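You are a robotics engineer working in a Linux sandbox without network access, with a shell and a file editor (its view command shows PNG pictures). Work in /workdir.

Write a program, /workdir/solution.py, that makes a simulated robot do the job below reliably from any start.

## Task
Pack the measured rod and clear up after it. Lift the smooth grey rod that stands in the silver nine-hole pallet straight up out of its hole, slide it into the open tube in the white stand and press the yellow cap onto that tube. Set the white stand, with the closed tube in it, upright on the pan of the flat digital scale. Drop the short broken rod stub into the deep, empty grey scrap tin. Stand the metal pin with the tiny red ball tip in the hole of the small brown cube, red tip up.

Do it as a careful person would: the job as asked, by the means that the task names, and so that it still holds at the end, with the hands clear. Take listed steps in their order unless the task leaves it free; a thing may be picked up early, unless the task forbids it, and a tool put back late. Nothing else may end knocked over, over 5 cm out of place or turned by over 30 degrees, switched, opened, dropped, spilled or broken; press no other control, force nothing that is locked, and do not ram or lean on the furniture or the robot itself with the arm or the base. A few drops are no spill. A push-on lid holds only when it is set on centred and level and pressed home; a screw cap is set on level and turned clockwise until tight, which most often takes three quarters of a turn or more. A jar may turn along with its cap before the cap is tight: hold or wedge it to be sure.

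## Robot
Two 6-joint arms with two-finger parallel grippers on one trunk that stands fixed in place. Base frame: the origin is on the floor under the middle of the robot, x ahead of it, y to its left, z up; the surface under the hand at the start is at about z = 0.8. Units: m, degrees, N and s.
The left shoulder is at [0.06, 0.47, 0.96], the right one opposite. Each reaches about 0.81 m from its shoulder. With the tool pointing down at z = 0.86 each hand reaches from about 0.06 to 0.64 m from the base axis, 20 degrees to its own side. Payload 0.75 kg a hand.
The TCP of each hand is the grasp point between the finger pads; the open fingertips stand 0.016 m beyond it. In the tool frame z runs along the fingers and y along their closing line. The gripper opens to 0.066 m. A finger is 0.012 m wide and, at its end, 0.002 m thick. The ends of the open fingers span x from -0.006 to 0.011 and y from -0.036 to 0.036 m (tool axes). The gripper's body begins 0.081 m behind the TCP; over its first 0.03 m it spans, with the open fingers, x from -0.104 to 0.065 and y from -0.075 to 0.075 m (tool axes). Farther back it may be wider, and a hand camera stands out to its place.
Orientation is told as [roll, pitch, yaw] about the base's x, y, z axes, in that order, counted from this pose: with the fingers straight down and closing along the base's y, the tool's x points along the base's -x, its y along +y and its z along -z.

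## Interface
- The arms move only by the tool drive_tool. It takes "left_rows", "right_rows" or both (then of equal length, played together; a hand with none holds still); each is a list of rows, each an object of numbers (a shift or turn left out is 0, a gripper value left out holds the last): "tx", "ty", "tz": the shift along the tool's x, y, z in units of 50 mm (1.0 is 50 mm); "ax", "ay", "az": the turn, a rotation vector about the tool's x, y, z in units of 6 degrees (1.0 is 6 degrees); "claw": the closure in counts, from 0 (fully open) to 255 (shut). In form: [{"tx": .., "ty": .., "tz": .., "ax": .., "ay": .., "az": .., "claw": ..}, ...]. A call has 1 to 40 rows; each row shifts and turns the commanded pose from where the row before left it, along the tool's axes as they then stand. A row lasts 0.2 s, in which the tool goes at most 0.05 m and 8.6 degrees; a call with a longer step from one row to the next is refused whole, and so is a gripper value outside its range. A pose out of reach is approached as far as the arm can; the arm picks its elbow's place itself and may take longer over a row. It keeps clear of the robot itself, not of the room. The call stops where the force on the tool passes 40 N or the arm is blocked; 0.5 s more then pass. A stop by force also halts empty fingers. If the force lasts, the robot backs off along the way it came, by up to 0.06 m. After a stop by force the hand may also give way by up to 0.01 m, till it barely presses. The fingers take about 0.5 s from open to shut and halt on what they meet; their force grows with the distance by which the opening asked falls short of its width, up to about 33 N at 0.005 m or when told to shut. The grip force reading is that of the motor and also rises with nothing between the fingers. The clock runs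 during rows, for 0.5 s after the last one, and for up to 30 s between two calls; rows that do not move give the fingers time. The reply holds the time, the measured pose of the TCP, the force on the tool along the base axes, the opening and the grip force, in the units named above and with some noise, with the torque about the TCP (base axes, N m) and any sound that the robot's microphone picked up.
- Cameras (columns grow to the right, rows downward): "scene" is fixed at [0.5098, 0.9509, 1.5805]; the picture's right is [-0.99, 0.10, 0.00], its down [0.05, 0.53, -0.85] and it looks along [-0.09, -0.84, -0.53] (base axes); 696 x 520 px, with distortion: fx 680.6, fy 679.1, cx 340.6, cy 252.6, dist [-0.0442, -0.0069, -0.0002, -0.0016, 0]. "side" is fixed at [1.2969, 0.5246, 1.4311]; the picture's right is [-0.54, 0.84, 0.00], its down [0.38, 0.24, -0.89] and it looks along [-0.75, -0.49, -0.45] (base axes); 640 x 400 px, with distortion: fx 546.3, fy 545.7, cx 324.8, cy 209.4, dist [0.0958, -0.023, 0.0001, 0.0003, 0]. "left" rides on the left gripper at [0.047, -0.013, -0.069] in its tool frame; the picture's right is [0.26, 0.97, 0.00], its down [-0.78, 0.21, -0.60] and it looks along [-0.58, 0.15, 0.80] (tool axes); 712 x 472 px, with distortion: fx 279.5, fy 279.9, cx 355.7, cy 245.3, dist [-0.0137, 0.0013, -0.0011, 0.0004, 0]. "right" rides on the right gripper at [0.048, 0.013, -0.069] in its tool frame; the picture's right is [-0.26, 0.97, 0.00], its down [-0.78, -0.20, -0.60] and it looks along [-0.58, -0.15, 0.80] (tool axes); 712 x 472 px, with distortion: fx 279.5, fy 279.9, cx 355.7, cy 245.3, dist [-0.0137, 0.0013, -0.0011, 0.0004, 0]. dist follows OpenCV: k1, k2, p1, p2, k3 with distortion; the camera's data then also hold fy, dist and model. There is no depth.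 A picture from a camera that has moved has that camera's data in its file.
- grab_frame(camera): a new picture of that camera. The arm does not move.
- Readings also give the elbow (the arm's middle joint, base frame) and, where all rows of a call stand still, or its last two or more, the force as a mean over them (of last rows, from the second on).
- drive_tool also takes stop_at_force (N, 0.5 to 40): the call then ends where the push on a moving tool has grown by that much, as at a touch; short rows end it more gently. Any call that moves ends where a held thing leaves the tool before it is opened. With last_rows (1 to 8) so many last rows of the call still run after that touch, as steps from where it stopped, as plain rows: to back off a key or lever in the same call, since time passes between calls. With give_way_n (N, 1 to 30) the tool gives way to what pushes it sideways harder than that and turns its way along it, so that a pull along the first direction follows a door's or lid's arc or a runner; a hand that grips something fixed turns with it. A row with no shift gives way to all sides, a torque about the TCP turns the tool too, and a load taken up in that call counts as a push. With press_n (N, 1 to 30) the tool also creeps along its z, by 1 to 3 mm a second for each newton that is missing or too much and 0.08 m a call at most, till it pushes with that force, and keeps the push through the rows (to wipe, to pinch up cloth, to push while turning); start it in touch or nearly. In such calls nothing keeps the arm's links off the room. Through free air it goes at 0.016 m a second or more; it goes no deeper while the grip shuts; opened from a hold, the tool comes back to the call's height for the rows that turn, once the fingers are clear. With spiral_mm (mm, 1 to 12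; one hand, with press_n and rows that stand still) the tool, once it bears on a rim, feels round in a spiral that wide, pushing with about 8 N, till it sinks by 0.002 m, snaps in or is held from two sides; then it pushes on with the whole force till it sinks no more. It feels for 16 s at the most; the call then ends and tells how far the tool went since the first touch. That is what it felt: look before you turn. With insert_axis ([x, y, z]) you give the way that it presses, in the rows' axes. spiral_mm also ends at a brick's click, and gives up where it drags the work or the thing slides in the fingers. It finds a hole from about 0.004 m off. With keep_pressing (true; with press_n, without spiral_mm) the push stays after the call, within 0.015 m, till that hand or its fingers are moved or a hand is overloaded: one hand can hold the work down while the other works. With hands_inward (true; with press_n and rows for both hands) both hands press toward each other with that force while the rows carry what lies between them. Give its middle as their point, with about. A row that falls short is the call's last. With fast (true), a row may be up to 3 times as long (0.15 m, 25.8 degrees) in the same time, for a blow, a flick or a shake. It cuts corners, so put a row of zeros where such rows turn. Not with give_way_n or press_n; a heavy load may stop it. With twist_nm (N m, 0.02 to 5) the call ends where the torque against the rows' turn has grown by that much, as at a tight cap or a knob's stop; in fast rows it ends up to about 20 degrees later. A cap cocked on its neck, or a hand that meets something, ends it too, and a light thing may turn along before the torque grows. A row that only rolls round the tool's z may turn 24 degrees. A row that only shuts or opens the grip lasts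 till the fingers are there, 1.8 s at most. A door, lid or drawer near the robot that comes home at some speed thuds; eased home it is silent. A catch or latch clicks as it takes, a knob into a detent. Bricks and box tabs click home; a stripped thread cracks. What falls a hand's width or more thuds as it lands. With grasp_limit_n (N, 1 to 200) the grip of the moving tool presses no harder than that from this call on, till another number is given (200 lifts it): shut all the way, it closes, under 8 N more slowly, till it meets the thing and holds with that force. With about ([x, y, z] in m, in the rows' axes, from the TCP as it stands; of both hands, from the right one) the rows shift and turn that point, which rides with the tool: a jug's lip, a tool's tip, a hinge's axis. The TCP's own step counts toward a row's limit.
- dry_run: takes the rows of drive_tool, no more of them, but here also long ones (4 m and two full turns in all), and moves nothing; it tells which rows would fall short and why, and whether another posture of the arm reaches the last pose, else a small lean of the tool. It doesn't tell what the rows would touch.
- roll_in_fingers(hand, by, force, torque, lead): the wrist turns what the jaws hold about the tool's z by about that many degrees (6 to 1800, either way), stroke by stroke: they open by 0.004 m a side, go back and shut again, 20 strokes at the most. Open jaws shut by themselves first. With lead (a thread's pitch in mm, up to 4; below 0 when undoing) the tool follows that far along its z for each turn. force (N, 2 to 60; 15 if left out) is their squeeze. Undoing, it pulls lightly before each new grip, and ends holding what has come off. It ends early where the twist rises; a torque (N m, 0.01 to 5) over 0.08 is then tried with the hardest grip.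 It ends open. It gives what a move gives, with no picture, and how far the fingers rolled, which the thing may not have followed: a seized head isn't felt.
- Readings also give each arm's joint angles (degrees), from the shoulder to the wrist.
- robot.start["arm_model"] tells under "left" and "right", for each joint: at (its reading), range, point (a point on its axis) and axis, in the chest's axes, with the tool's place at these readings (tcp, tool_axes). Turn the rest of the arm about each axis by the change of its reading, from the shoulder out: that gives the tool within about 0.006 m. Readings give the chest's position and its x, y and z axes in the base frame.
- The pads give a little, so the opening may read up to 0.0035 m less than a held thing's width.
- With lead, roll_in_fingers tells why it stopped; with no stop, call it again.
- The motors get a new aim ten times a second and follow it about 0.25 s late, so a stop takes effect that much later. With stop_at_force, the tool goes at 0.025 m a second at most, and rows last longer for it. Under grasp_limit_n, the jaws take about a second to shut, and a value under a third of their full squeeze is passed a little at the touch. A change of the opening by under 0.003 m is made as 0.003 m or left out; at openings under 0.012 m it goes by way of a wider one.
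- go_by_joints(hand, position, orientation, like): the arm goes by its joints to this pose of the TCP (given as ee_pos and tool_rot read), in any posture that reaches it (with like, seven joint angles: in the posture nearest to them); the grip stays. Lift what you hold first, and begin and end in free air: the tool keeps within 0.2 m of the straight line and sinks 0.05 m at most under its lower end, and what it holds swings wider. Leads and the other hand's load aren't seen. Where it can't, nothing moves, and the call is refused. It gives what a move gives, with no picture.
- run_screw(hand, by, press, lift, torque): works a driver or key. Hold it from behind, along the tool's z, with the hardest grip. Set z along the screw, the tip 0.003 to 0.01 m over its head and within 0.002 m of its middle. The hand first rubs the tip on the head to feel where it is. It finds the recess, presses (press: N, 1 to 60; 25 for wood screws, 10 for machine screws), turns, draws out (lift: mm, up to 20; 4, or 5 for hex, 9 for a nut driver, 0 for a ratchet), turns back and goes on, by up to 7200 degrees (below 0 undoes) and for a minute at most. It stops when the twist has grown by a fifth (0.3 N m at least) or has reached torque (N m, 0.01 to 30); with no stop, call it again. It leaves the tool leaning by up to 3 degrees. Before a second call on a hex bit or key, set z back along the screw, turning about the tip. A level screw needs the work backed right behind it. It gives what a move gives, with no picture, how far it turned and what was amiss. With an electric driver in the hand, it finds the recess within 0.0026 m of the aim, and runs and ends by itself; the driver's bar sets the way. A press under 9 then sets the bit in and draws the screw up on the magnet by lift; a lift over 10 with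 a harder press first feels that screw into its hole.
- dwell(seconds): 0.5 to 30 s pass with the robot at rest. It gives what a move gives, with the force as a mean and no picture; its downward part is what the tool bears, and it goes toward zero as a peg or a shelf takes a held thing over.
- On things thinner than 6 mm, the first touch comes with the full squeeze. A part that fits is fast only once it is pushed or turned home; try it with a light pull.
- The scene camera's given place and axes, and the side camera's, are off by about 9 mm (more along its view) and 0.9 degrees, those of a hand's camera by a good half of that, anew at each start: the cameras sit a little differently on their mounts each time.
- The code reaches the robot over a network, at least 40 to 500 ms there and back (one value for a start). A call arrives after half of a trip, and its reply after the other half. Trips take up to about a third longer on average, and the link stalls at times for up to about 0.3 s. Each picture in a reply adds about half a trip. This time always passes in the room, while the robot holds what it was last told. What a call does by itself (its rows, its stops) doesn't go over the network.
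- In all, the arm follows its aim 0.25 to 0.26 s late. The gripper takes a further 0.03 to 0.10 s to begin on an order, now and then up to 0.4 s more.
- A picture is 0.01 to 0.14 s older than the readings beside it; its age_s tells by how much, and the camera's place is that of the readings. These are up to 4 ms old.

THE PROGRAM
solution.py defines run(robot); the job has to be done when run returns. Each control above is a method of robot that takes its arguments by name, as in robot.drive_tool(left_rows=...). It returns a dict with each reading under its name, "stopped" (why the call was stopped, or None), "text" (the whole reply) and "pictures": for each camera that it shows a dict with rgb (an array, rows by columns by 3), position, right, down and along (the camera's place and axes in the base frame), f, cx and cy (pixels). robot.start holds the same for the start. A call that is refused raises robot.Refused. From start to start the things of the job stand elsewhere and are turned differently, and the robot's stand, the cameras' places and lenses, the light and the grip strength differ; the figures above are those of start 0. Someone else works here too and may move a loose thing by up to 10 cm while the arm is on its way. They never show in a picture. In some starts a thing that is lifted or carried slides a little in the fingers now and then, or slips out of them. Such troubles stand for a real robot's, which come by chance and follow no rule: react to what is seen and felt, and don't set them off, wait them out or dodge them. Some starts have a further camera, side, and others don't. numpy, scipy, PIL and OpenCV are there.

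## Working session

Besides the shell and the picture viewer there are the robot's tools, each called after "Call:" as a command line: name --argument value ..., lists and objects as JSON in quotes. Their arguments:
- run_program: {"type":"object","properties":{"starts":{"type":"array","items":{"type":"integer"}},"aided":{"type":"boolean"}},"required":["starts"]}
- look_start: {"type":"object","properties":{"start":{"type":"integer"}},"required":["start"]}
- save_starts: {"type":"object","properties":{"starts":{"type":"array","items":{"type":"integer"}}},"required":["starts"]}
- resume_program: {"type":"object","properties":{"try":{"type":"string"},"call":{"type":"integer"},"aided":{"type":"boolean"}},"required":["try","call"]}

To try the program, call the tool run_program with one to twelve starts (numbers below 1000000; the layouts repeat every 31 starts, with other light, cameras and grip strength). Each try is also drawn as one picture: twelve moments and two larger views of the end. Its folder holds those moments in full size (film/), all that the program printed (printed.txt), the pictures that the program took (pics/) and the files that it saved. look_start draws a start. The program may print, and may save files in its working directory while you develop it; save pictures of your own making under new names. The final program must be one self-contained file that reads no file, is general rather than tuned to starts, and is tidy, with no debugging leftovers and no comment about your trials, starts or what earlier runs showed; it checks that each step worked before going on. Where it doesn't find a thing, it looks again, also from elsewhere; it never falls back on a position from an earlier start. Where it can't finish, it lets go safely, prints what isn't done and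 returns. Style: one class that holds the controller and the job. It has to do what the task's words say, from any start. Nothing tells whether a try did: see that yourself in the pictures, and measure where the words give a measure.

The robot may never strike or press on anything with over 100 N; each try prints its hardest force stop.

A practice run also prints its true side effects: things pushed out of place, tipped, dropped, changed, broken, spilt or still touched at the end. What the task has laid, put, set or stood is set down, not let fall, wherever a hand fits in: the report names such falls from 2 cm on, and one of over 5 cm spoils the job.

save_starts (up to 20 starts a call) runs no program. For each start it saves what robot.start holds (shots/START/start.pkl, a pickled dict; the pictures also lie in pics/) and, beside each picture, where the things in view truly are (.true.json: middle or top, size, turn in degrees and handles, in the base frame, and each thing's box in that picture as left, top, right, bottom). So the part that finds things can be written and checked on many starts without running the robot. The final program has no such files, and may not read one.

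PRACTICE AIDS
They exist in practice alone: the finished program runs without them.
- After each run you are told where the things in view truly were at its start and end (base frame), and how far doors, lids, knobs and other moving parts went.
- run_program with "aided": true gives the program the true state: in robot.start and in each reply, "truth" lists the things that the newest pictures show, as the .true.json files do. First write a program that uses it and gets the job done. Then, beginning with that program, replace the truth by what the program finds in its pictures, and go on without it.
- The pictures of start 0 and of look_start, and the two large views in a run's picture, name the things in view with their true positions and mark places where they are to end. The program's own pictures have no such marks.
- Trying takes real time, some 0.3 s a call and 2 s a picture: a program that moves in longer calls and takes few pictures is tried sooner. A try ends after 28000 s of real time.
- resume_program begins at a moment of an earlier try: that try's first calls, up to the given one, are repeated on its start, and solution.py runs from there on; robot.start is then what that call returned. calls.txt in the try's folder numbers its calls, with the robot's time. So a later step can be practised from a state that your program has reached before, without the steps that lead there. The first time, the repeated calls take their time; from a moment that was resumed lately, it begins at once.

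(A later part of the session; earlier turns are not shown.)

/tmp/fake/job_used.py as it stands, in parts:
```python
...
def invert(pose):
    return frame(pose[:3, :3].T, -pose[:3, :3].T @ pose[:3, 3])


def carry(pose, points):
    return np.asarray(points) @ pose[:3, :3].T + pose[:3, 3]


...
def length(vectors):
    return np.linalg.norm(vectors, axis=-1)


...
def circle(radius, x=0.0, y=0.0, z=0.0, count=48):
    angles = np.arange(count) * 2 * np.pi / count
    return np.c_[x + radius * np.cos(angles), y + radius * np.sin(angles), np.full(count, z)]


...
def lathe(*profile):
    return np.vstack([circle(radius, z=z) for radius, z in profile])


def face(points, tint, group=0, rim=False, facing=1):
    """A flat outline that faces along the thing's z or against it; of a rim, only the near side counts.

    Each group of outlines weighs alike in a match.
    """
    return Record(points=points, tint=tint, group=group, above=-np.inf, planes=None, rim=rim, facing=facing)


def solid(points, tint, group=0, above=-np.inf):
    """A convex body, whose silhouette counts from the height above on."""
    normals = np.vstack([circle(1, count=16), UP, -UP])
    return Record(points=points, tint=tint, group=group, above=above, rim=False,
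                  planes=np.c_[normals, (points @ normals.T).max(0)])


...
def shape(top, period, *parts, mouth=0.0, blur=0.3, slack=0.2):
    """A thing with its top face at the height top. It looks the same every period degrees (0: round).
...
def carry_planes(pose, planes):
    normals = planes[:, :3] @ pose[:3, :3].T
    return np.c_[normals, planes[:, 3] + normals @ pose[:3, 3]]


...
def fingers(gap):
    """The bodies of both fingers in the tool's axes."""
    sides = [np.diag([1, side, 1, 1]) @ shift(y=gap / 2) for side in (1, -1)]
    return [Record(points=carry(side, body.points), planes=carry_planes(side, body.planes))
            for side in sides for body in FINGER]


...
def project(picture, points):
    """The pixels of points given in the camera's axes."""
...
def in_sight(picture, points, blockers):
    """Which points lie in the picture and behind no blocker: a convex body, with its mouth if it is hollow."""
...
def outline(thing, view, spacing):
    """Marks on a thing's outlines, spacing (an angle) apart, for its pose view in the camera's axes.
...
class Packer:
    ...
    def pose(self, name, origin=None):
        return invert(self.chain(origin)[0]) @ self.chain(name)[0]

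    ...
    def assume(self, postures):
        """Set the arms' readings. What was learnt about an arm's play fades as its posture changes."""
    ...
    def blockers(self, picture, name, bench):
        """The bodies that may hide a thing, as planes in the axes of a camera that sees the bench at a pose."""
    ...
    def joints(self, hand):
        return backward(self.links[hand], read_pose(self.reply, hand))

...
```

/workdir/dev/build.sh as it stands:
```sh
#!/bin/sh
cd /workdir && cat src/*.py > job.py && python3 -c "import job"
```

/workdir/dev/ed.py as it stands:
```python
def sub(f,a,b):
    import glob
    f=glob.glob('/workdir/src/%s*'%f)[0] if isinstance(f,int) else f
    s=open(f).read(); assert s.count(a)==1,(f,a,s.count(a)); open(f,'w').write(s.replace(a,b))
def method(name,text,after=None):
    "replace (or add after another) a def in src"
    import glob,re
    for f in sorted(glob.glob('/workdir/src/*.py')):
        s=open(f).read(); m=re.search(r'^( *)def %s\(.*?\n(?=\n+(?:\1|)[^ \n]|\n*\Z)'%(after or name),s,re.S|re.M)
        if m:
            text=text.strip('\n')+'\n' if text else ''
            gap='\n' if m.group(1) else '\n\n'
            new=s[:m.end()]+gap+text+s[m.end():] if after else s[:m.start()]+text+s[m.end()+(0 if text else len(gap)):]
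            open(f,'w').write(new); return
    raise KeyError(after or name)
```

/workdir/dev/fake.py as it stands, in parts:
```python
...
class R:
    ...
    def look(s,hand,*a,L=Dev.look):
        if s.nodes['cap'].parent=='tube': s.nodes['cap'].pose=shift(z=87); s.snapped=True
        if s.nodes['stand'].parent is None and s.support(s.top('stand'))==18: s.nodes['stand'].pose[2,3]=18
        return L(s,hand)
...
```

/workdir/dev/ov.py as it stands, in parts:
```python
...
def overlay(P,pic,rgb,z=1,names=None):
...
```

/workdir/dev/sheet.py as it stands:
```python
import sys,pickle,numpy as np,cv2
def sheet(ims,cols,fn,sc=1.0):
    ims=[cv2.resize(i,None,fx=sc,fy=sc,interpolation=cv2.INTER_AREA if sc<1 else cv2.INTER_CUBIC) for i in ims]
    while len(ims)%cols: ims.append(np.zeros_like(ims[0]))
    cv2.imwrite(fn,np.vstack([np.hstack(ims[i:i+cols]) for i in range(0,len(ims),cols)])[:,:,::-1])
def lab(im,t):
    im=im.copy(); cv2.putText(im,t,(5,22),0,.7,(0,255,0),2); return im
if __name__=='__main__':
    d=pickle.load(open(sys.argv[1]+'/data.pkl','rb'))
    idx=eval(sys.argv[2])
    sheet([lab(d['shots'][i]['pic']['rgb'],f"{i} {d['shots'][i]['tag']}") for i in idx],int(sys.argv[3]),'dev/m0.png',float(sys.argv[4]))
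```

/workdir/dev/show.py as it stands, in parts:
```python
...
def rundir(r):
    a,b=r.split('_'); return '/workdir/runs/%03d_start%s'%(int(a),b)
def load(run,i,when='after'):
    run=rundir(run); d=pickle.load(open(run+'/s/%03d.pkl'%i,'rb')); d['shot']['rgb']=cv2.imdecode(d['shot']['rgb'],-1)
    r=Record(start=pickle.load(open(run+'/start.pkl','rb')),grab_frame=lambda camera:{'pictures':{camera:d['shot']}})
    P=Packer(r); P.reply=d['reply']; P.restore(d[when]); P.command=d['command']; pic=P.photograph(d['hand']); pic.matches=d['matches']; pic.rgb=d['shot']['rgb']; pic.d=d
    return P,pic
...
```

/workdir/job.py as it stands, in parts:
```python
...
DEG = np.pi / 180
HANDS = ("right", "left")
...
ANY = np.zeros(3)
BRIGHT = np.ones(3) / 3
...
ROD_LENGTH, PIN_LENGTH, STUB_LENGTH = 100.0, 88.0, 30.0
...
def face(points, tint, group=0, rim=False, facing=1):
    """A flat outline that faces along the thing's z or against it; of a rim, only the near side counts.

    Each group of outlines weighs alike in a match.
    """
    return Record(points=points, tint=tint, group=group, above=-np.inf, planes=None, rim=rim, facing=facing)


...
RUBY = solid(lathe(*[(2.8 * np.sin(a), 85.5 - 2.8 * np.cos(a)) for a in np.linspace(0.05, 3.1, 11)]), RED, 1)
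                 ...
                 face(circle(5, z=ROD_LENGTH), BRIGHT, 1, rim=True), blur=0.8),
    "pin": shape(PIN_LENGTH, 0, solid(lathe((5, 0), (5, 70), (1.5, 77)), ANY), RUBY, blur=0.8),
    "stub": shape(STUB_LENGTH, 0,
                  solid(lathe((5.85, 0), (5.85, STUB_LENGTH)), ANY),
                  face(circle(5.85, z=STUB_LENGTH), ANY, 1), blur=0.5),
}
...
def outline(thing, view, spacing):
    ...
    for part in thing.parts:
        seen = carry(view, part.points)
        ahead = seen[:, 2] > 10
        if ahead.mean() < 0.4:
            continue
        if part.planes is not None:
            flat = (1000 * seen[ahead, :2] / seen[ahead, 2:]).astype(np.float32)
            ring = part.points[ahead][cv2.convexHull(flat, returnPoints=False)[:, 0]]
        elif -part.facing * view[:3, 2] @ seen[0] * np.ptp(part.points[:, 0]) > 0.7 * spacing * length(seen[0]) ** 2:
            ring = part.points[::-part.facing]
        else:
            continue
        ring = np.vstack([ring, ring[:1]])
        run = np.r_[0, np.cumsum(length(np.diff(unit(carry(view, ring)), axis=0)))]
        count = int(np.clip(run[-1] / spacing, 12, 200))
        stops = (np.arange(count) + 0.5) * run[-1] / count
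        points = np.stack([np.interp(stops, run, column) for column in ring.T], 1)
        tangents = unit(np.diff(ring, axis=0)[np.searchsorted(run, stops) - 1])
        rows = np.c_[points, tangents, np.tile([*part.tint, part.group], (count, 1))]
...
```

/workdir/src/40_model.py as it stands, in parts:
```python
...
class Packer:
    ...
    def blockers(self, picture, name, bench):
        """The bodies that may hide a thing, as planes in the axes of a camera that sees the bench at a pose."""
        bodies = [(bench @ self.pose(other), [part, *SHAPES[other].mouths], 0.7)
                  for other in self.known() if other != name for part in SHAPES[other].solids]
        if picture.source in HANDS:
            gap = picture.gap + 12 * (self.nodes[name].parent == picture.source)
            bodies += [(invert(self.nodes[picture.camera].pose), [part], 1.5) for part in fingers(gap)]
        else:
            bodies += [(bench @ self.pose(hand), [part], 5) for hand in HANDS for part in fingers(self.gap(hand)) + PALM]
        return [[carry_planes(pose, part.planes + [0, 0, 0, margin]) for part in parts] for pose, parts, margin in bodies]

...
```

```bash
cd /workdir/dev; ./py show.py "24_40:73,74,75,76,78,79" 3 0.75; grep "PIC" ../runs/024_start40/log.txt | sed 's/  */ /g' | awk '$3>=73' | cut -c1-130 | head -70
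```

```text
330 PIC 73 r pallet 0.91 pin 0.92 | pin in hand [37.9 0.1 38.8] ax [54.5 -0.2]
336 PIC 74 r pallet 0.84 cube 0.83 pin 0.86 | pin in hand [37.8 0.2 38.9] ax [54.4 -0.2]
342 PIC 75 r cube 1.00 pin 0.93 | pin in hand [40.1 0.2 42.5] ax [52.9 -0.2]
359 PIC 76 r pallet 0.81 cube 0.96 pin 0.77 | pin in hand [40.0 0.3 43.2] ax [52.2 -0.3]
366 PIC 77 r pallet 0.88 cube 0.89 pin 0.79 | pin in hand [37.3 0.2 42.5] ax [50.9 -0.2]
374 PIC 78 r cube 1.00 pin 0.90 | pin in hand [39.2 0.2 48.1] ax [48.4 -0.2]
389 PIC 79 r cube 0.69 pin 0.82 | pin in hand [39.3 0.1 47.9] ax [48.9 -0.2]
393 PIC 80 r pallet 0.93 cube 0.90 pin 0.64 | pin in hand [36.7 -0.1 43.2] ax [51.0 -0.1]
401 PIC 81 r cube 0.97 pin 0.86 | pin in hand [38.8 -0.1 47.6] ax [49.5 -0.1]
418 PIC 82 r cube 0.69 pin 0.84 | pin in hand [38.8 -0.1 47.4] ax [50.0 -0.1]
425 PIC 83 r pallet 0.93 cube 0.90 pin 0.70 | pin in hand [37.8 -0.1 45.7] ax [50.7 -0.1]
435 PIC 84 r cube 0.99 pin 0.77 | pin in hand [37.8 -0.2 46.0] ax [50.8 -0.1]
453 PIC 85 r cube 0.65 pin 0.80 | pin in hand [37.8 -0.2 45.9] ax [51.1 -0.0]
460 PIC 86 r pallet 0.88 cube 0.89 pin 0.77 | pin in hand [37.9 -0.3 45.7] ax [51.3 -0.0]
468 PIC 87 r cube 0.99 pin 0.71 | pin in hand [37.8 -0.3 45.8] ax [51.4 -0.0]
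488 PIC 88 r pallet 0.93 cube 0.67 pin 0.81 | pin in hand [37.8 -0.3 45.9] ax [51.4 -0.1]
495 PIC 89 r pallet 0.88 cube 0.91 pin 0.69 | pin in hand [37.9 -0.3 45.8] ax [51.5 -0.1]
497 PIC 90 r pallet 0.91 cube 0.89 pin 0.79 | pin in hand [37.9 -0.3 45.6] ax [51.6 -0.1]
506 PIC 91 r cube 0.95 pin 0.89 | pin in hand [39.0 -0.3 45.5] ax [52.9 -0.1]
521 PIC 92 r pallet 0.80 cube 0.69 pin 0.77 | pin in hand [39.0 -0.3 45.7] ax [52.6 -0.1]
528 PIC 93 r pallet 0.84 cube 0.93 pin 0.79 | pin in hand [38.8 -0.3 45.7] ax [52.5 -0.1]
536 PIC 94 r cube 0.98 pin 0.76 | pin in hand [38.7 -0.3 45.7] ax [52.5 -0.1]
557 PIC 95 r pallet 0.75 cube 0.70 pin 0.86 | pin in hand [38.7 -0.3 45.7] ax [52.5 -0.1]
564 PIC 96 r pallet 0.83 cube 0.91 pin 0.76 | pin in hand [38.7 -0.4 45.4] ax [52.9 -0.1]
572 PIC 97 r cube 0.98 pin 0.75 | pin in hand [38.7 -0.4 45.2] ax [53.1 -0.0]
591 PIC 98 r pallet 0.71 cube 0.64 pin 0.81 | pin in hand [38.7 -0.4 45.2] ax [53.2 -0.0]
598 PIC 99 r pallet 0.85 cube 0.93 pin 0.85 | pin in hand [38.8 -0.5 45.1] ax [53.3 -0.0]
614 PIC 100 r pallet 0.76 stand 0.83 pin 0.14 
616 PIC 101 r pallet 0.87 scale 1.00 stand 0.98 tin 0.80 cap 1.00 pin 0.06 
618 PIC 102 r scale 0.98 stand 0.96 cube 1.00 tin 0.89 cap 0.97 tube 0.75 pin 0.00 
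620 PIC 103 r pallet 0.94 scale 1.00 stand 0.74 pin 0.23 
622 PIC 104 r pallet 0.96 scale 1.00 stand 0.93 
625 PIC 105 r pallet 0.96 scale 1.00 stand 0.63 cube 0.92 cap 0.95 tube 0.50 
627 PIC 106 r scale 0.98 stand 0.91 cube 0.97 tin 0.89 
629 PIC 107 r pallet 0.79 cube 1.00 
631 PIC 108 r scale 1.00 stand 0.95 cube 0.93 tin 0.87 cap 0.81 tube 0.88 pin 0.70 
633 PIC 109 r pallet 1.00 scale 0.96 pin 0.48 
635 PIC 110 r pallet 0.87 scale 0.98 stand 0.96 cap 0.97 tube 0.75 pin 0.81 
639 PIC 111 l scale 1.00 stand 0.80 cube 1.00 tin 0.85 cap 0.95 tube 0.86 stub 0.70 
643 PIC 112 r pallet 0.91 cube 0.96 
646 PIC 113 l scale 1.00 stand 0.78 tin 0.83 cap 0.78 
649 PIC 114 r scale 1.00 stand 0.98 cube 0.90 tin 0.88 cap 0.77 tube 0.88 pin 0.74 
651 PIC 115 r pallet 1.00 scale 0.96 pin 0.63 
653 PIC 116 r pallet 0.90 scale 0.99 stand 0.96 cap 0.97 tube 0.75 pin 0.78 
655 PIC 117 r pallet 0.86 scale 0.93 pin 0.57 
657 PIC 118 r scale 1.00 stand 0.99 cube 0.91 tin 0.92 cap 0.91 tube 0.85 pin 0.86 
660 PIC 119 r pin 0.87 
667 PIC 120 r pin 0.85 
675 PIC 121 r pin 0.52 | pin in hand [42.8 -0.0 26.4] ax [74.6 -0.0]
681 PIC 122 r pallet 0.61 pin 0.73 | pin in hand [42.4 0.2 27.0] ax [74.2 -0.1]
683 PIC 123 r pallet 0.89 pin 0.73 cube 1.00 | pin in hand [42.3 0.2 27.1] ax [74.1 -0.1]
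692 PIC 124 r pallet 0.72 cube 0.91 pin 0.76 | pin in hand [42.3 0.2 27.2] ax [74.1 -0.1]
713 PIC 125 r cube 1.00 pin 0.82 | pin in hand [38.6 0.2 33.3] ax [65.1 -0.1]
721 PIC 126 r pallet 0.62 cube 0.77 pin 0.78 | pin in hand [37.6 0.2 31.4] ax [66.6 -0.1]
729 PIC 127 r pallet 0.98 cube 0.99 pin 0.84 | pin in hand [37.5 0.2 31.7] ax [66.6 -0.1]
748 PIC 128 r pallet 0.60 cube 0.82 pin 0.81 | pin in hand [37.5 0.1 31.7] ax [66.8 -0.1]
755 PIC 129 r pallet 0.56 cube 0.84 pin 0.77 | pin in hand [37.5 0.1 31.2] ax [67.3 -0.1]
763 PIC 130 r pallet 0.97 cube 0.96 pin 0.68 | pin in hand [37.5 0.1 31.1] ax [67.6 -0.1]
780 PIC 131 r cube 0.67 pin 0.75 | pin in hand [37.5 0.0 31.1] ax [67.7 -0.0]
787 PIC 132 r pallet 0.54 cube 0.84 pin 0.61 | pin in hand [37.5 0.0 30.8] ax [68.0 -0.0]
789 PIC 133 r pallet 0.63 cube 1.00 pin 0.62 | pin in hand [37.5 -0.0 30.9] ax [68.0 0.0]
796 PIC 134 r pallet 0.95 cube 0.91 pin 0.91 | pin in hand [37.4 0.0 30.5] ax [68.1 0.0]
814 PIC 135 r cube 0.64 pin 0.70 | pin in hand [37.4 -0.0 30.8] ax [68.0 0.1]
821 PIC 136 r pallet 0.52 cube 0.83 pin 0.65 | pin in hand [36.3 -0.1 26.8] ax [72.6 0.1]
827 PIC 137 r pallet 0.73 cube 0.94 pin 0.90 | pin in hand [36.6 -0.0 27.4] ax [72.3 0.1]
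848 PIC 138 r cube 0.96 pin 0.78 | pin in hand [36.6 -0.0 27.3] ax [72.5 0.1]
855 PIC 139 r pallet 0.53 cube 0.82 pin 0.84 | pin in hand [36.7 -0.1 26.8] ax [73.1 0.1]
862 PIC 140 r pallet 0.75 cube 0.90 pin 0.85 | pin in hand [36.7 0.0 26.4] ax [73.5 0.1]
880 PIC 141 r cube 0.92 pin 0.80 | pin in hand [36.7 -0.1 26.5] ax [73.7 0.1]
886 PIC 142 r pallet 0.63 cube 0.90 pin 0.74 | pin in hand [36.7 -0.1 26.2] ax [74.0 0.1]
```

View /workdir/dev/m0.png

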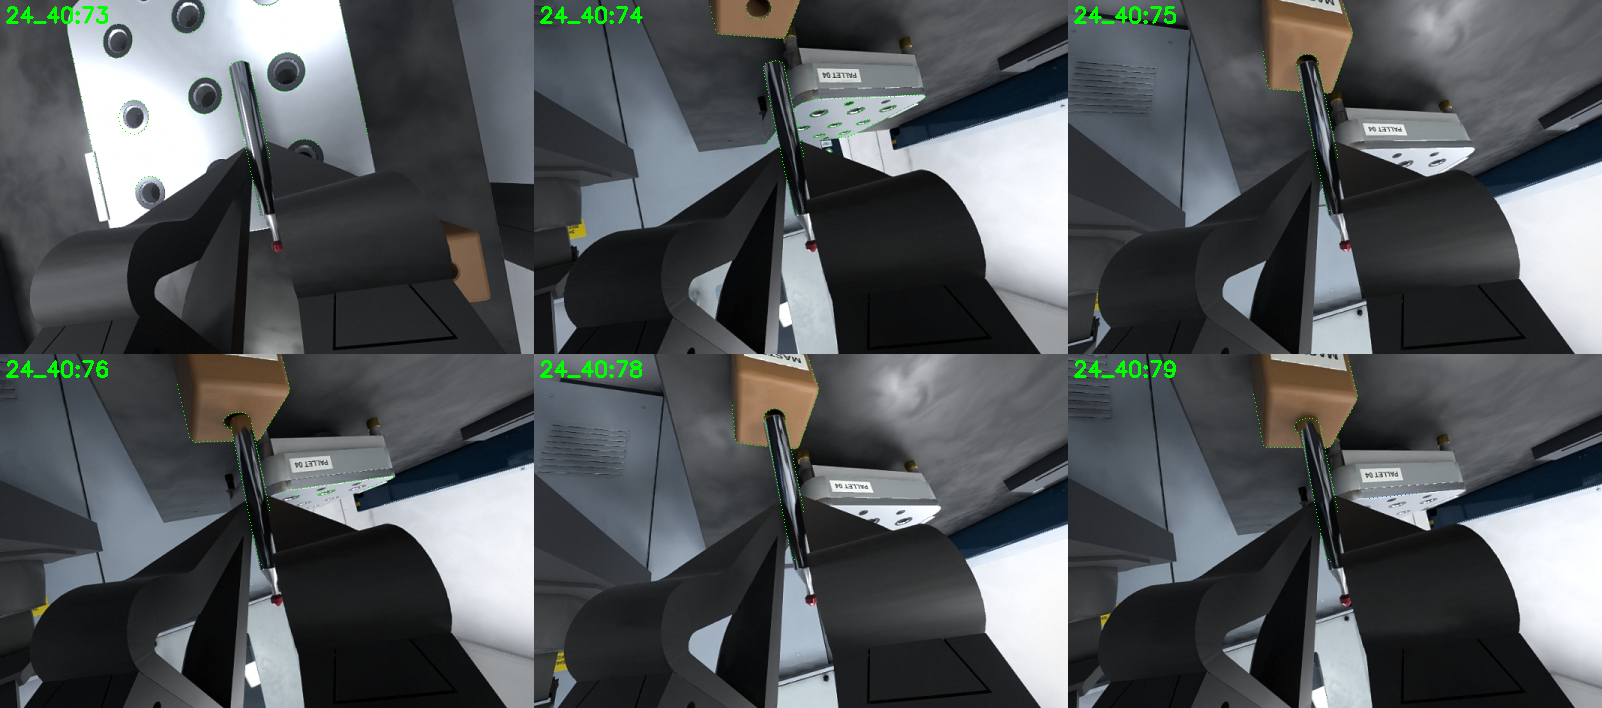

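```bash
cd /workdir/dev; ./py show.py "24_40:74,75,78,124,125" 5 2.5 280,50,400,350
```

```text
(no output)
```

View /workdir/dev/m0.png

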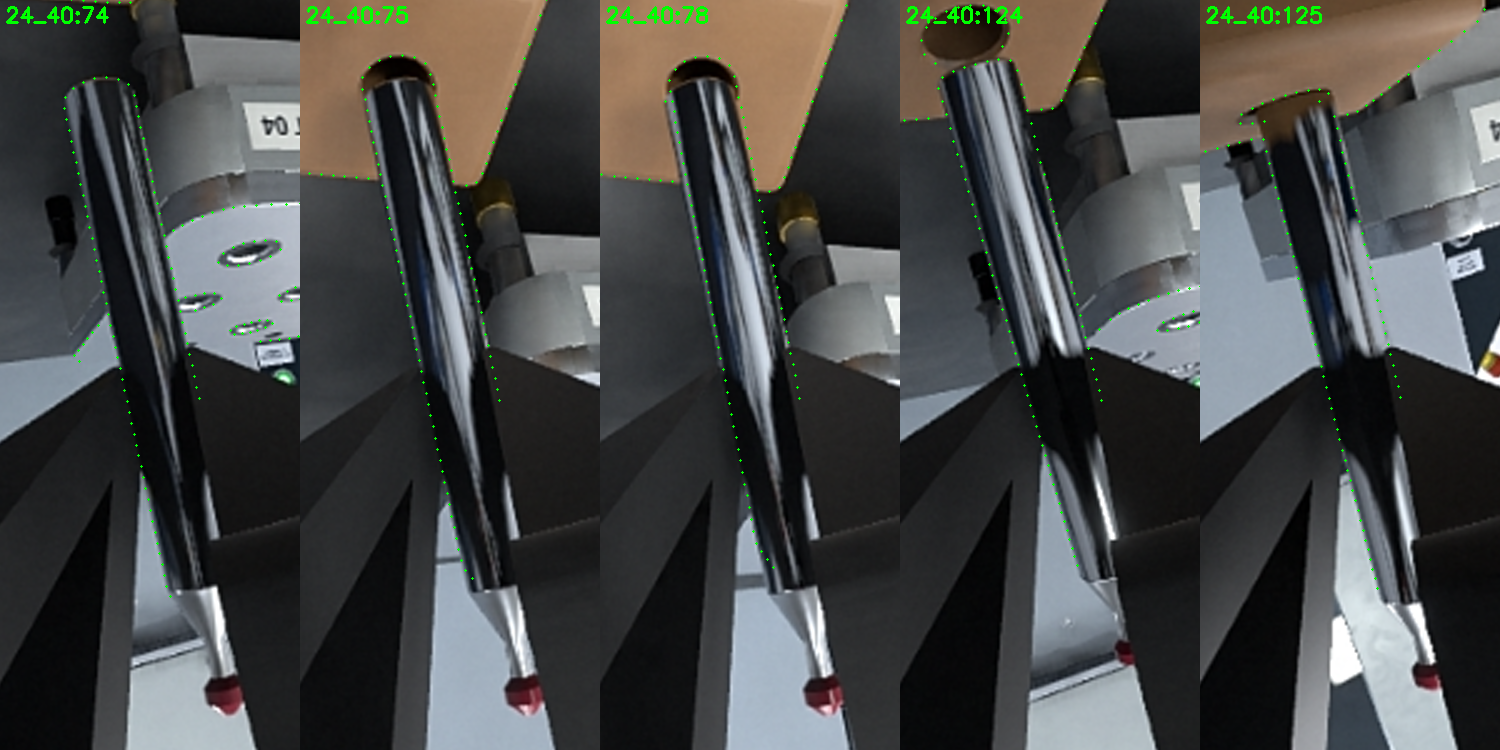

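```bash
cd /workdir/dev; cat > t5.py <<'EOF'
from show import *
for run,i in [('24_40',74),('24_41',0),('24_42',0),('24_43',0),('24_46',0)]:
    if not i:
        i=[int(l.split()[2]) for l in open(rundir(run)+'/log.txt') if 'pin in hand' in l][1]
    P,p=load(run,i); v=P.pose('pin',p.camera); m=outline(SHAPES['pin'],v,3/p.focal[0]); X=carry(v,m[:,:3]); r=m[:,9]==1
    B=P.blockers(p,'pin',invert(P.pose(p.camera)))
    print(run,i,P.nodes['right camera'].pose[:3,3].round(1),p.gap,r.sum(),[int(in_sight(p,X[r],[b]).sum()) for b in B], carry(P.nodes['pin'].pose,[0,0,85.5]).round(1))
EOF
./py t5.py
```

```text
24_40 74 [ 48.   16.2 -73. ] 8.9 15 [15, 15, 15, 15, 15, 15, 15, 15, 15, 15, 0, 15, 15] [-31.7  -0.2 -10.8]
24_41 51 [ 53.6  15.6 -80.2] 8.7 15 [15, 15, 15, 15, 15, 15, 15, 15, 15, 15, 7, 15, 15] [-29.8   0.  -14.2]
24_42 51 [ 48.6  16.3 -65.2] 8.6 16 [16, 16, 16, 16, 16, 16, 16, 16, 16, 16, 0, 16, 16] [-31.5  -0.1 -11.2]
24_43 51 [ 45.4  13.8 -69.8] 8.7 17 [17, 17, 17, 17, 17, 17, 17, 17, 17, 17, 12, 17, 17] [-27.3   0.2 -13.9]
24_46 51 [ 49.8  11.9 -66.9] 8.8 17 [17, 17, 17, 17, 17, 17, 17, 17, 17, 17, 17, 17, 17] [-26.1  -0.3 -13.9]
```

```bash
cd /workdir/dev; cat > t5.py <<'EOF'
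from show import *
ims=[]
L=[]
for d in sorted(glob.glob('/workdir/runs/02[034]_start*')+glob.glob('/workdir/runs/019_start*')):
    run=d.split('/')[-1].replace('start','')
    I=[int(l.split()[2]) for l in open(d+'/log.txt') if 'pin in hand' in l]
    if len(I)<2: continue
    try: P,p=load(run,I[1])
    except Exception as e: continue
    if p.source!='right': continue
    L.append((P.nodes['right camera'].pose[1,3],run,P,p))
for y,run,P,p in sorted(L,key=first)[-12:]:
    z=3; im=cv2.resize(p.rgb,None,fx=z,fy=z,interpolation=cv2.INTER_CUBIC); im=(255*(im/255)**.6).astype(np.uint8)
    C=invert(P.nodes['right camera'].pose)
    for extra,col in((12,(255,0,0)),(16,(0,255,0)),(20,(0,128,255))):
        B=[[carry_planes(C,b.planes+[0,0,0,1.5])] for b in fingers(p.gap+extra)[:2]]
        for h in np.arange(40,95,1.):
            pts=carry(P.nodes['pin'].pose,[0,0,h])+np.arange(-10,15,.1)[:,None]*[0,1,0]; X=carry(C,pts); k=in_sight(p,X,B)
            if k.any(): cv2.circle(im,tuple((project(p,X[k][-1])*z).astype(int)),1,col,-1)
    u=(project(p,carry(P.pose('pin',p.camera),[0,0,68]))*z).astype(int)
    ims.append(lab(im[u[1]-200:u[1]+200,u[0]-110:u[0]+130].copy(),'%s y%.0f'%(run,y)))
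sheet(ims,6,'m0.png')
EOF
./py t5.py
```

```text
(no output)
```

View /workdir/dev/m0.png

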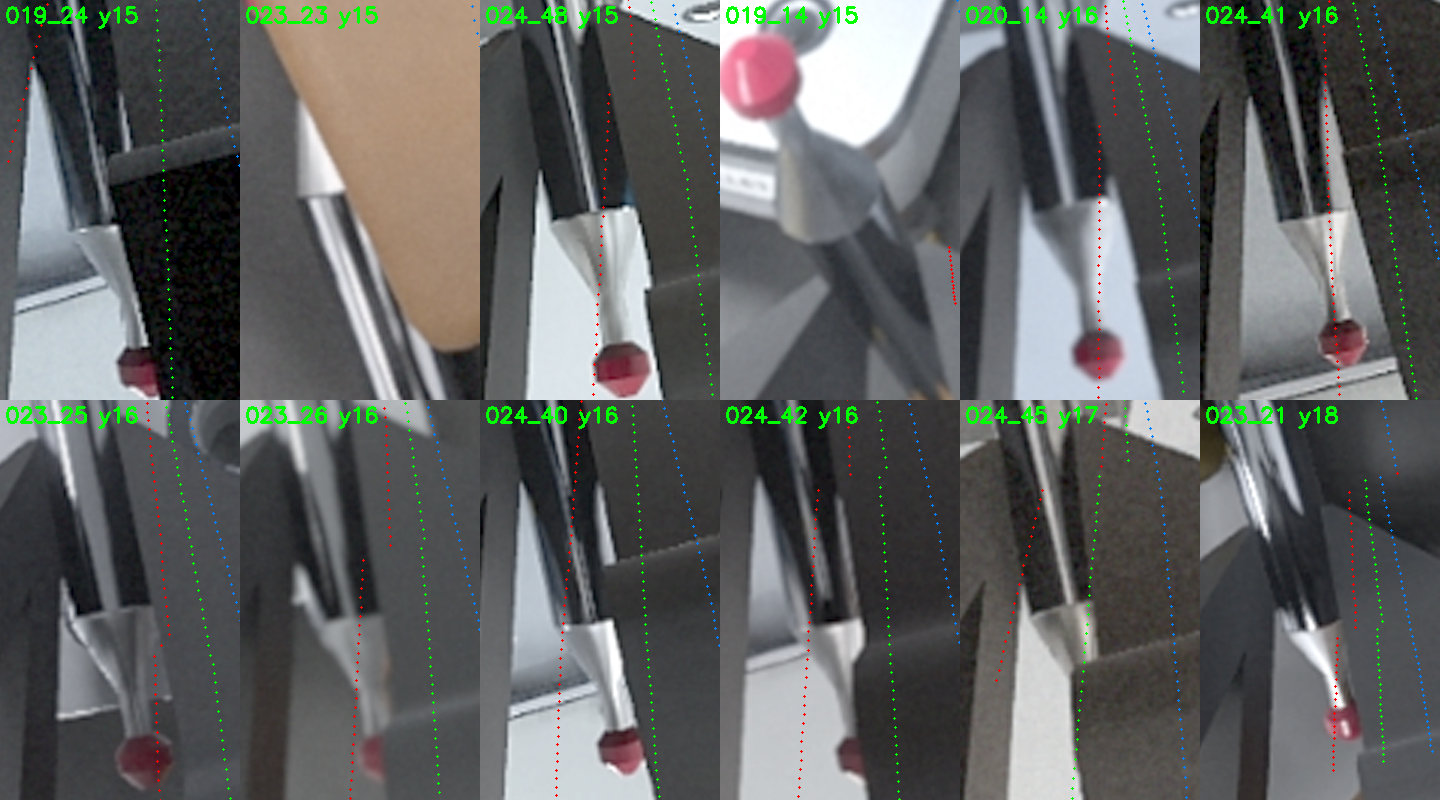

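```bash
cd /workdir/dev; cat > /tmp/e11.py <<'EOF'
from ed import *
sub(20,'''    "pin": shape(PIN_LENGTH, 0, solid(lathe((5, 0), (5, 70), (1.5, 77)), ANY), RUBY, blur=0.8),
''','''    "pin": shape(PIN_LENGTH, 0,
                 solid(lathe((5, 0), (5, 70), (1.5, 77)), ANY), RUBY,
                 face(circle(5, z=70), BRIGHT, 3, rim=True, facing=0), blur=0.8),
''')
sub(20,'''    """A flat outline that faces along the thing's z or against it; of a rim, only the near side counts.
''','''    """A flat outline that faces along the thing's z, against it or (0) all ways; of a rim, only the near side counts.
''')
sub(30,'''        elif -part.facing * view[:3, 2] @ seen[0] * np.ptp(part.points[:, 0]) > 0.7 * spacing * length(seen[0]) ** 2:
            ring = part.points[::-part.facing]
''','''        elif not part.facing:
            ring = part.points[::-1]
        elif -part.facing * view[:3, 2] @ seen[0] * np.ptp(part.points[:, 0]) > 0.7 * spacing * length(seen[0]) ** 2:
            ring = part.points[::-part.facing]
''')
sub(40,'picture.gap + 12 *','picture.gap + 15 *')
EOF
cat > rp.py <<'EOF'
"replay in-hand tracking: rp.py name target runs..."
from show import *
name,target=sys.argv[1:3]
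for run in sys.argv[3:]:
    run,_,n=run.partition(':')
    I=[int(l.split()[2]) for l in open(rundir(run)+'/log.txt') if name+' in hand' in l]
    I=list(eval(n)) if n else [i for k,i in enumerate(I) if i==I[0]+k][:8]
    P,p=load(run,I[0],'before'); out=[]
    for i in I:
        Q,p=load(run,i); P.reply=Q.reply; P.assume({h:P.joints(h) for h in HANDS}); P.photograph=lambda h:p
        P.look(p.source,*([target,name] if i!=I[0] else [])); T=P.nodes[name].pose; O=Q.nodes[name].pose
        out.append('%.2f(%.2f) %.1f %.1f a%.1f'%(p.fits[name].match if name in p.fits else -1,p.matches.get(name,-1),T[0,3],T[2,3],np.arctan2(-T[0,2],-T[2,2])/DEG))
    print(run,' | '.join(out))
EOF
./py rp.py pin cube 24_40 "24_40:range(121,128)" 24_41 24_42 24_45 24_46 24_47 24_48 24_49;  ./py /tmp/e11.py; ./build.sh; echo;  ./py rp.py pin cube 24_40 "24_40:range(121,128)" 24_41 24_42 24_45 24_46 24_47 24_48 24_49
```

```text
24_40 0.92(0.92) 37.9 38.8 a54.5 | 0.86(0.86) 37.8 38.9 a54.4 | 0.93(0.93) 40.1 42.5 a52.9 | 0.77(0.77) 40.0 43.2 a52.2 | 0.80(0.79) 37.3 42.6 a50.8 | 0.89(0.90) 39.2 48.1 a48.4 | 0.82(0.82) 39.3 47.9 a48.9 | 0.64(0.64) 36.6 43.2 a51.0
24_40 0.52(0.52) 42.8 26.4 a74.6 | 0.73(0.73) 42.4 27.0 a74.2 | 0.74(0.73) 42.3 27.1 a74.1 | 0.76(0.76) 42.3 27.2 a74.1 | 0.82(0.82) 38.6 33.3 a65.1 | 0.74(0.78) 37.6 31.4 a66.6 | 0.84(0.84) 37.5 31.7 a66.6
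24_41 0.79(0.79) 35.1 41.6 a49.3 | 0.66(0.66) 34.9 41.7 a49.2 | 0.56(0.56) 34.9 41.7 a49.2 | 0.52(0.52) 34.9 41.7 a49.2
24_42 0.86(0.86) 38.0 38.5 a54.4 | 0.72(0.72) 38.0 38.7 a54.3 | 0.74(0.74) 38.0 38.7 a54.3 | 0.67(0.66) 38.0 38.6 a54.3
24_45 0.92(0.92) 40.6 52.3 a44.9 | 0.80(0.80) 40.5 52.4 a44.9 | 0.92(0.92) 40.6 52.4 a44.9 | 0.83(0.83) 40.6 52.5 a44.9
24_46 0.71(0.71) 33.6 47.2 a44.3 | 0.74(0.74) 33.6 47.2 a44.3 | 0.81(0.82) 34.4 46.9 a44.9 | 0.64(0.64) 34.4 46.8 a45.0
24_47 0.82(0.82) 40.0 52.1 a44.4 | 0.70(0.70) 40.0 52.1 a44.4 | 0.74(0.74) 40.0 52.1 a44.4 | 0.69(0.70) 40.0 52.2 a44.4
24_48 0.88(0.88) 39.1 52.6 a44.3 | 0.91(0.90) 38.9 53.2 a43.8 | 0.77(0.84) 39.1 52.6 a44.4 | 0.76(0.81) 39.1 52.5 a44.6
24_49 0.74(0.74) 38.3 38.8 a54.3 | 0.75(0.80) 38.2 39.0 a54.3 | 0.65(0.65) 38.3 39.0 a54.3 | 0.72(0.70) 38.2 39.0 a54.3 | 0.69(0.69) 38.2 39.0 a54.3

24_40 0.74(0.92) 37.9 38.8 a54.5 | 0.75(0.86) 37.8 38.9 a54.4 | 0.70(0.93) 37.8 39.0 a54.3 | 0.70(0.77) 37.8 39.1 a54.3 | 0.72(0.79) 37.7 39.1 a54.2 | 0.77(0.90) 37.7 39.1 a54.2 | 0.77(0.82) 37.7 39.1 a54.2 | 0.51(0.64) 37.7 39.2 a54.2
24_40 0.50(0.52) 42.8 26.4 a74.6 | 0.64(0.73) 42.5 27.1 a74.3 | 0.59(0.73) 42.5 27.1 a74.3 | 0.76(0.76) 42.0 30.5 a71.3 | 0.39(0.82) 42.0 30.4 a71.3 | 0.75(0.78) 38.0 30.9 a68.7 | 0.62(0.84) 37.7 31.5 a68.1
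24_41 0.73(0.79) 35.1 41.6 a49.2 | 0.65(0.66) 35.0 41.8 a49.1 | 0.64(0.56) 34.9 41.9 a49.0 | 0.67(0.52) 34.9 42.0 a49.0
24_42 0.66(0.86) 38.1 38.7 a54.3 | 0.55(0.72) 38.1 38.7 a54.3 | 0.53(0.74) 38.0 38.7 a54.3 | 0.47(0.66) 38.0 38.6 a54.3
24_45 0.78(0.92) 40.6 52.6 a44.8 | 0.68(0.80) 40.6 52.6 a44.7 | 0.78(0.92) 40.6 52.6 a44.8 | 0.72(0.83) 38.1 55.4 a41.4
24_46 0.64(0.71) 33.6 47.4 a44.2 | 0.75(0.74) 33.6 47.5 a44.2 | 0.68(0.82) 33.6 47.5 a44.1 | 0.62(0.64) 33.6 47.6 a44.0
24_47 0.73(0.82) 40.0 52.2 a44.3 | 0.64(0.70) 40.0 52.2 a44.3 | 0.70(0.74) 40.0 52.3 a44.2 | 0.77(0.70) 35.4 56.3 a38.9
24_48 0.75(0.88) 39.1 52.9 a44.2 | 0.73(0.90) 39.1 52.9 a44.1 | 0.72(0.84) 39.1 52.9 a44.1 | 0.67(0.81) 39.1 52.8 a44.0
24_49 0.70(0.74) 38.3 38.9 a54.2 | 0.70(0.80) 38.3 39.3 a54.1 | 0.63(0.65) 38.3 39.3 a54.0 | 0.69(0.70) 38.2 39.4 a54.0 | 0.79(0.69) 38.2 39.5 a53.9
```

```bash
cd /workdir/dev; cat > t5.py <<'EOF'
from show import *
ims=[]
for run,k in [('24_40',1),('24_41',1),('24_46',1),('24_47',1),('24_48',1),('24_49',1),('24_40',-1),('24_41',-1),('24_46',-1),('24_47',-1),('24_48',-1),('24_49',-1)]:
    I=[int(l.split()[2]) for l in open(rundir(run)+'/log.txt') if 'pin in hand' in l]
    P,p=load(run,I[0]+k); z=4; im=overlay(P,p,p.rgb,z,['pin'])
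    u=(project(p,carry(P.pose('pin',p.camera),[0,0,76]))*z).astype(int)
    ims.append(lab(im[u[1]-200:u[1]+200,u[0]-110:u[0]+130].copy(),run))
sheet(ims,6,'m0.png')
EOF
./py t5.py
```

```text
(no output)
```

View /workdir/dev/m0.png

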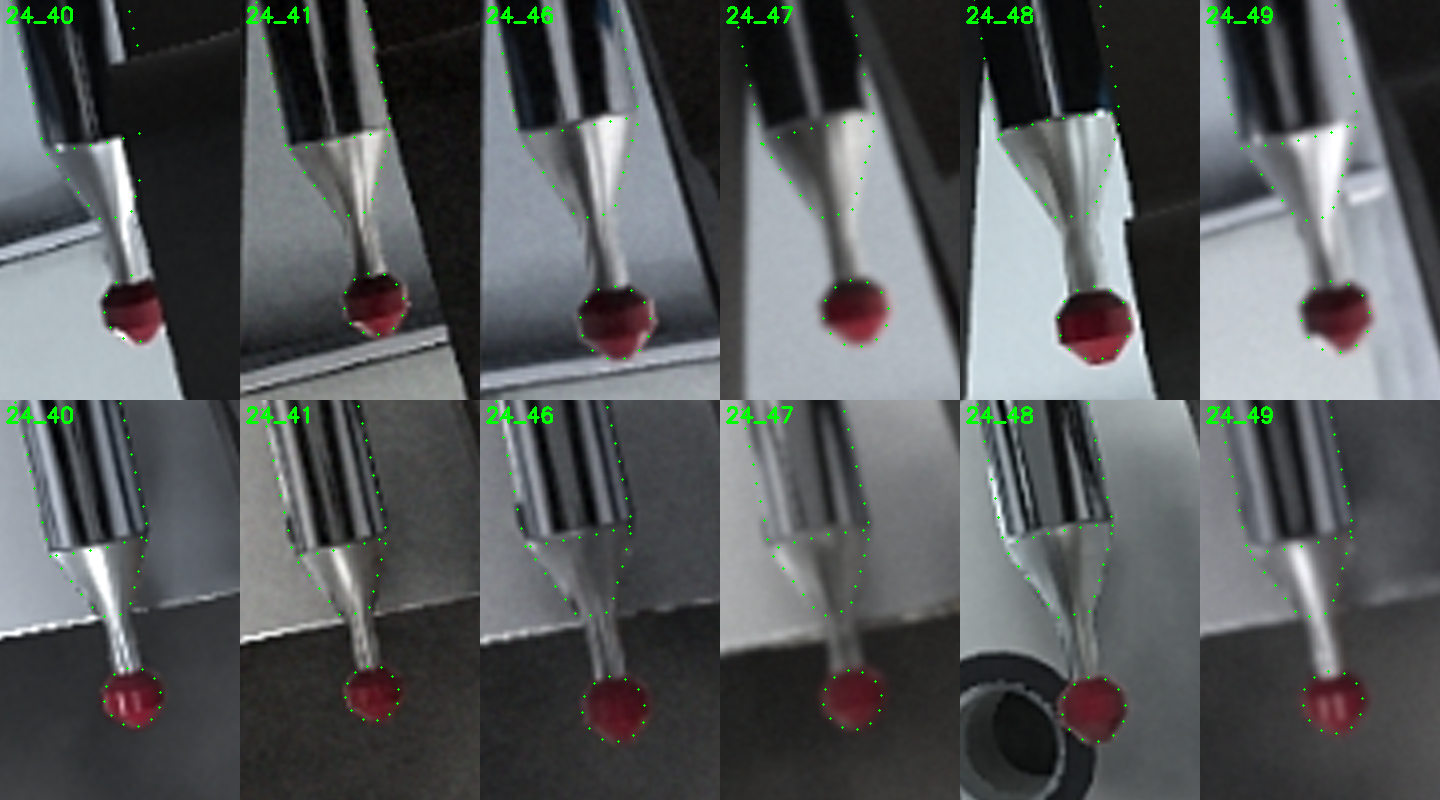

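```bash
cd /workdir/dev; cat > rp2.py <<'EOF'
"replay in-hand tracking over many runs, print jumps: rp2.py name target glob"
from show import *
import itertools
name,target=sys.argv[1:3]; N=0; M=[]
for d in sorted(sum([glob.glob('/workdir/runs/%s_start*'%g) for g in sys.argv[3:]],[])):
    run=d.split('/')[-1].replace('start','')
    A=[int(l.split()[2]) for l in open(d+'/log.txt') if '| '+name+' in hand' in l]
    for _,G in itertools.groupby(enumerate(A),lambda e:e[1]-e[0]):
        I=[i for _,i in G][:7]
        P,p=load(run,I[0],'before'); out=[]; last=None; jump=False
        for i in I:
            Q,p=load(run,i); P.reply=Q.reply; P.assume({h:P.joints(h) for h in HANDS}); P.photograph=lambda h:p
            P.look(p.source,*([target,name] if i!=I[0] else [])); T=P.nodes[name].pose
            j=last is not None and length((T-last)[:3,3])>1.5; jump|=j; last=T.copy(); N+=1
            if name in p.fits: M.append(p.fits[name].match)
            out.append('%s%d:%.2f %.1f %.1f a%.0f h%.0f'%('*'*j,i,p.fits[name].match if name in p.fits else -1,T[0,3],T[2,3],np.arctan2(-T[0,2],-T[2,2])/DEG,P.pose(name)[2,3]-SHAPES[target].top))
        if jump: print(run,' | '.join(out),flush=True)
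print(N,'pics; match pct',np.percentile(M,[2,10,50]).round(2))
EOF
sed -i "s/'\*'\*j/'*'*int(j)/" rp2.py
(./py rp2.py pin cube 019 020 023 024 > /tmp/a.txt; ./py rp2.py cap tube 019 020 023 024 > /tmp/c.txt) & ./py rp2.py rod tube 019 020 023 024 > /tmp/b.txt; wait; cat /tmp/a.txt /tmp/b.txt /tmp/c.txt
```

```text
020_10 64:0.71 35.5 42.3 a50 h29 | 65:0.68 35.4 42.5 a49 h36 | *66:0.71 35.3 44.8 a48 h8 | *67:0.74 34.1 47.2 a45 h-13 | 68:0.66 34.0 47.3 a45 h23 | *69:0.86 35.7 46.0 a47 h12 | 70:0.76 35.6 45.8 a47 h-11
020_14 103:0.77 40.0 52.6 a44 h29 | *104:0.64 33.0 58.7 a36 h37 | 105:0.61 33.0 58.6 a36 h11 | *106:0.71 37.0 53.8 a42 h-1 | 107:0.77 36.9 53.8 a41 h23 | 108:0.66 36.9 53.7 a41 h12 | 109:0.68 36.9 53.6 a41 h-11
023_28 67:0.74 36.0 42.4 a50 h29 | *68:0.63 32.1 46.6 a44 h34 | *69:0.86 33.9 46.4 a45 h10 | 70:0.70 33.9 46.3 a45 h-11
023_30 90:0.75 35.7 42.9 a49 h29 | *91:0.74 32.7 46.3 a45 h35 | 92:0.67 32.7 46.4 a45 h8 | *93:0.70 37.1 40.7 a53 h-11
024_40 121:0.50 42.8 26.4 a75 h-35 | 122:0.64 42.5 27.1 a74 h31 | 123:0.59 42.5 27.1 a74 h100 | *124:0.76 42.0 30.5 a71 h8 | 125:0.39 42.0 30.4 a71 h-4 | *126:0.75 38.0 30.9 a69 h23 | 127:0.62 37.7 31.5 a68 h10
024_43 50:0.62 35.5 42.7 a49 h29 | *51:0.81 33.1 46.7 a45 h35 | 52:0.78 33.3 46.5 a45 h11 | 53:0.80 33.2 46.6 a45 h-12
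024_45 80:0.78 40.6 52.6 a45 h29 | 81:0.68 40.6 52.6 a45 h35 | 82:0.78 40.6 52.6 a45 h11 | *83:0.72 38.1 55.4 a41 h-12
024_47 56:0.73 40.0 52.2 a44 h29 | 57:0.64 40.0 52.2 a44 h34 | 58:0.70 40.0 52.3 a44 h10 | *59:0.77 35.4 56.3 a39 h-11
174 pics; match pct [0.44 0.58 0.71]
019_10 21:0.88 36.9 81.1 a25 h-50 | 22:0.85 37.0 81.1 a25 h31 | 23:0.89 36.9 81.2 a25 h8 | *24:0.96 25.9 75.4 a19 h-2 | *25:0.92 22.6 75.9 a16 h25 | 26:0.95 22.3 76.0 a16 h8 | 27:0.88 22.3 76.0 a16 h-10
019_17 21:0.93 36.9 79.9 a25 h-50 | *22:0.92 34.7 81.3 a24 h31 | 23:0.92 34.8 81.4 a24 h7 | 24:0.95 34.8 81.5 a24 h-10 | 25:0.92 34.8 81.5 a24 h23 | 26:0.93 34.7 81.6 a24 h11 | *27:0.93 24.8 77.4 a18 h-2
019_24 21:0.80 49.2 73.5 a35 h-50 | *22:0.86 47.6 74.6 a33 h33 | 23:0.84 47.6 74.8 a34 h40 | 24:0.90 47.6 74.8 a34 h10 | 25:0.85 47.6 74.7 a34 h-11 | 26:0.79 47.6 74.7 a34 h24 | 27:0.86 47.7 74.7 a34 h10
019_8 21:0.96 36.5 80.6 a25 h-50 | 22:0.95 36.0 80.9 a25 h32 | 23:0.95 36.0 80.9 a25 h11 | *24:0.95 32.0 82.5 a22 h-2 | 25:0.91 33.3 82.0 a23 h23 | 26:0.91 33.4 81.9 a23 h11 | 27:0.95 33.4 81.9 a23 h-11
020_18 21:0.88 41.8 77.5 a30 h-50 | *22:0.92 40.3 78.5 a29 h32 | 23:0.84 40.2 78.5 a29 h9 | 24:0.92 40.3 78.5 a29 h-11 | 25:0.82 40.3 78.5 a29 h23 | 26:0.91 41.2 78.2 a30 h7 | 27:0.91 41.2 78.2 a30 h-13
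023_21 21:0.85 36.1 80.2 a25 h-50 | 22:0.83 36.2 80.6 a25 h30 | 23:0.80 36.0 80.9 a25 h8 | 24:0.93 35.8 81.1 a25 h-1 | *25:0.94 30.1 83.5 a21 h24 | 26:0.88 30.1 83.5 a21 h9 | 27:0.93 30.1 83.4 a21 h-13
023_26 21:0.85 43.1 77.5 a30 h-50 | *22:0.89 41.1 78.9 a28 h32 | 23:0.82 41.0 79.0 a28 h10 | 24:0.90 41.0 79.0 a29 h-11
023_30 31:0.60 83.9 37.0 a74 h-89 | *32:0.73 83.0 38.8 a73 h32 | 33:0.83 82.8 39.2 a73 h71 | 34:0.84 82.7 39.6 a73 h10 | 35:0.91 83.0 39.3 a73 h-1 | 36:0.78 83.0 39.3 a73 h24 | 37:0.79 83.1 39.3 a73 h11
023_32 21:0.94 37.3 80.5 a25 h-50 | *22:0.91 36.4 82.5 a24 h32 | 23:0.94 36.5 82.6 a24 h11 | 24:0.94 36.5 82.6 a24 h-11
024_40 21:0.80 50.0 73.2 a35 h-51 | *22:0.76 48.2 74.4 a34 h32 | 23:0.82 48.1 74.5 a34 h9 | 24:0.88 48.1 74.5 a34 h-12
024_44 21:0.91 36.4 79.7 a25 h-50 | 22:0.81 35.8 80.1 a25 h30 | 23:0.84 35.8 80.2 a24 h11 | *24:0.95 43.4 75.3 a31 h-1 | *25:0.89 37.1 78.9 a26 h23 | 26:0.84 37.0 79.0 a26 h9 | 27:0.96 37.1 79.1 a26 h-10
024_46 21:0.92 36.1 80.5 a25 h-50 | *22:0.86 38.0 81.1 a26 h33 | 23:0.88 37.8 81.2 a26 h7 | 24:0.93 37.8 81.2 a26 h-12
024_47 21:0.94 36.2 80.2 a25 h-50 | 22:0.89 35.5 80.6 a24 h32 | 23:0.86 35.4 80.8 a24 h10 | 24:0.89 35.4 80.7 a25 h-1 | 25:0.92 35.4 80.8 a25 h23 | 26:0.88 35.4 80.8 a25 h11 | *27:0.94 42.7 76.3 a31 h-1
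173 pics; match pct [0.68 0.78 0.88]
023_21 31:0.85 3.5 20.7 a14 h-94 | *32:0.88 4.5 22.3 a15 h33 | *33:0.81 4.8 24.2 a15 h11 | 34:0.81 4.9 24.2 a15 h21 | 35:0.81 4.9 24.1 a15 h12 | 36:0.82 4.9 24.1 a15 h21 | 37:0.81 4.9 24.1 a15 h13
023_32 37:0.95 16.6 16.4 a52 h-82 | 38:0.67 16.9 15.8 a52 h38 | 39:0.49 16.9 15.8 a52 h15 | 40:0.16 16.9 15.9 a52 h-8 | *41:0.74 11.0 17.7 a21 h40 | 42:0.71 10.9 17.8 a21 h16 | 43:0.80 10.8 17.8 a21 h16
023_32 72:0.69 7.7 20.0 a21 h-94 | 73:0.71 7.8 20.0 a21 h37 | 74:0.65 7.7 20.5 a21 h16 | *75:0.70 3.7 18.4 a-0 h-5
023_32 112:0.72 9.5 19.4 a30 h-93 | *113:0.75 11.7 21.2 a29 h37 | 114:0.77 11.8 21.0 a29 h15 | *115:0.74 6.1 18.7 a3 h-11
024_43 29:0.85 6.0 20.7 a20 h-94 | 30:0.82 6.0 20.5 a20 h38 | *31:0.79 6.7 22.3 a18 h11 | 32:0.83 6.7 22.2 a18 h-3
024_45 29:0.88 5.6 21.8 a15 h-94 | 30:0.81 5.8 21.6 a15 h37 | 31:0.79 5.8 21.5 a15 h12 | *32:0.70 4.1 22.0 a13 h-5
207 pics; match pct [0.22 0.67 0.79]
```

```bash
cd /workdir/dev; cat > t5.py <<'EOF'
from show import *
A=[];B=[]
for run,I in [('24_43',(50,51)),('23_28',(67,68)),('23_30',(90,91)),('20_14',(103,104)),('20_10',(64,66))]:
    P0,p0=load(run,I[0]); z=3
    for i in I:
        P,p=load(run,i); im=cv2.resize(p.rgb,None,fx=z,fy=z,interpolation=cv2.INTER_CUBIC); im=(255*(im/255)**.7).astype(np.uint8)
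        for h,L,H in((0,A,60),(77,B,130)):
            u=(project(p0,carry(P0.pose('pin',p0.camera),[0,0,h]))*z).astype(int)
            c=im[u[1]-H:u[1]+H,u[0]-70:u[0]+70].copy(); c[::30,::4]=(0,255,0); L.append(c)
cv2.imwrite('m0.png',np.vstack([np.hstack(A),np.hstack(B)])[...,::-1])
EOF
./py t5.py
```

```text
(no output)
```

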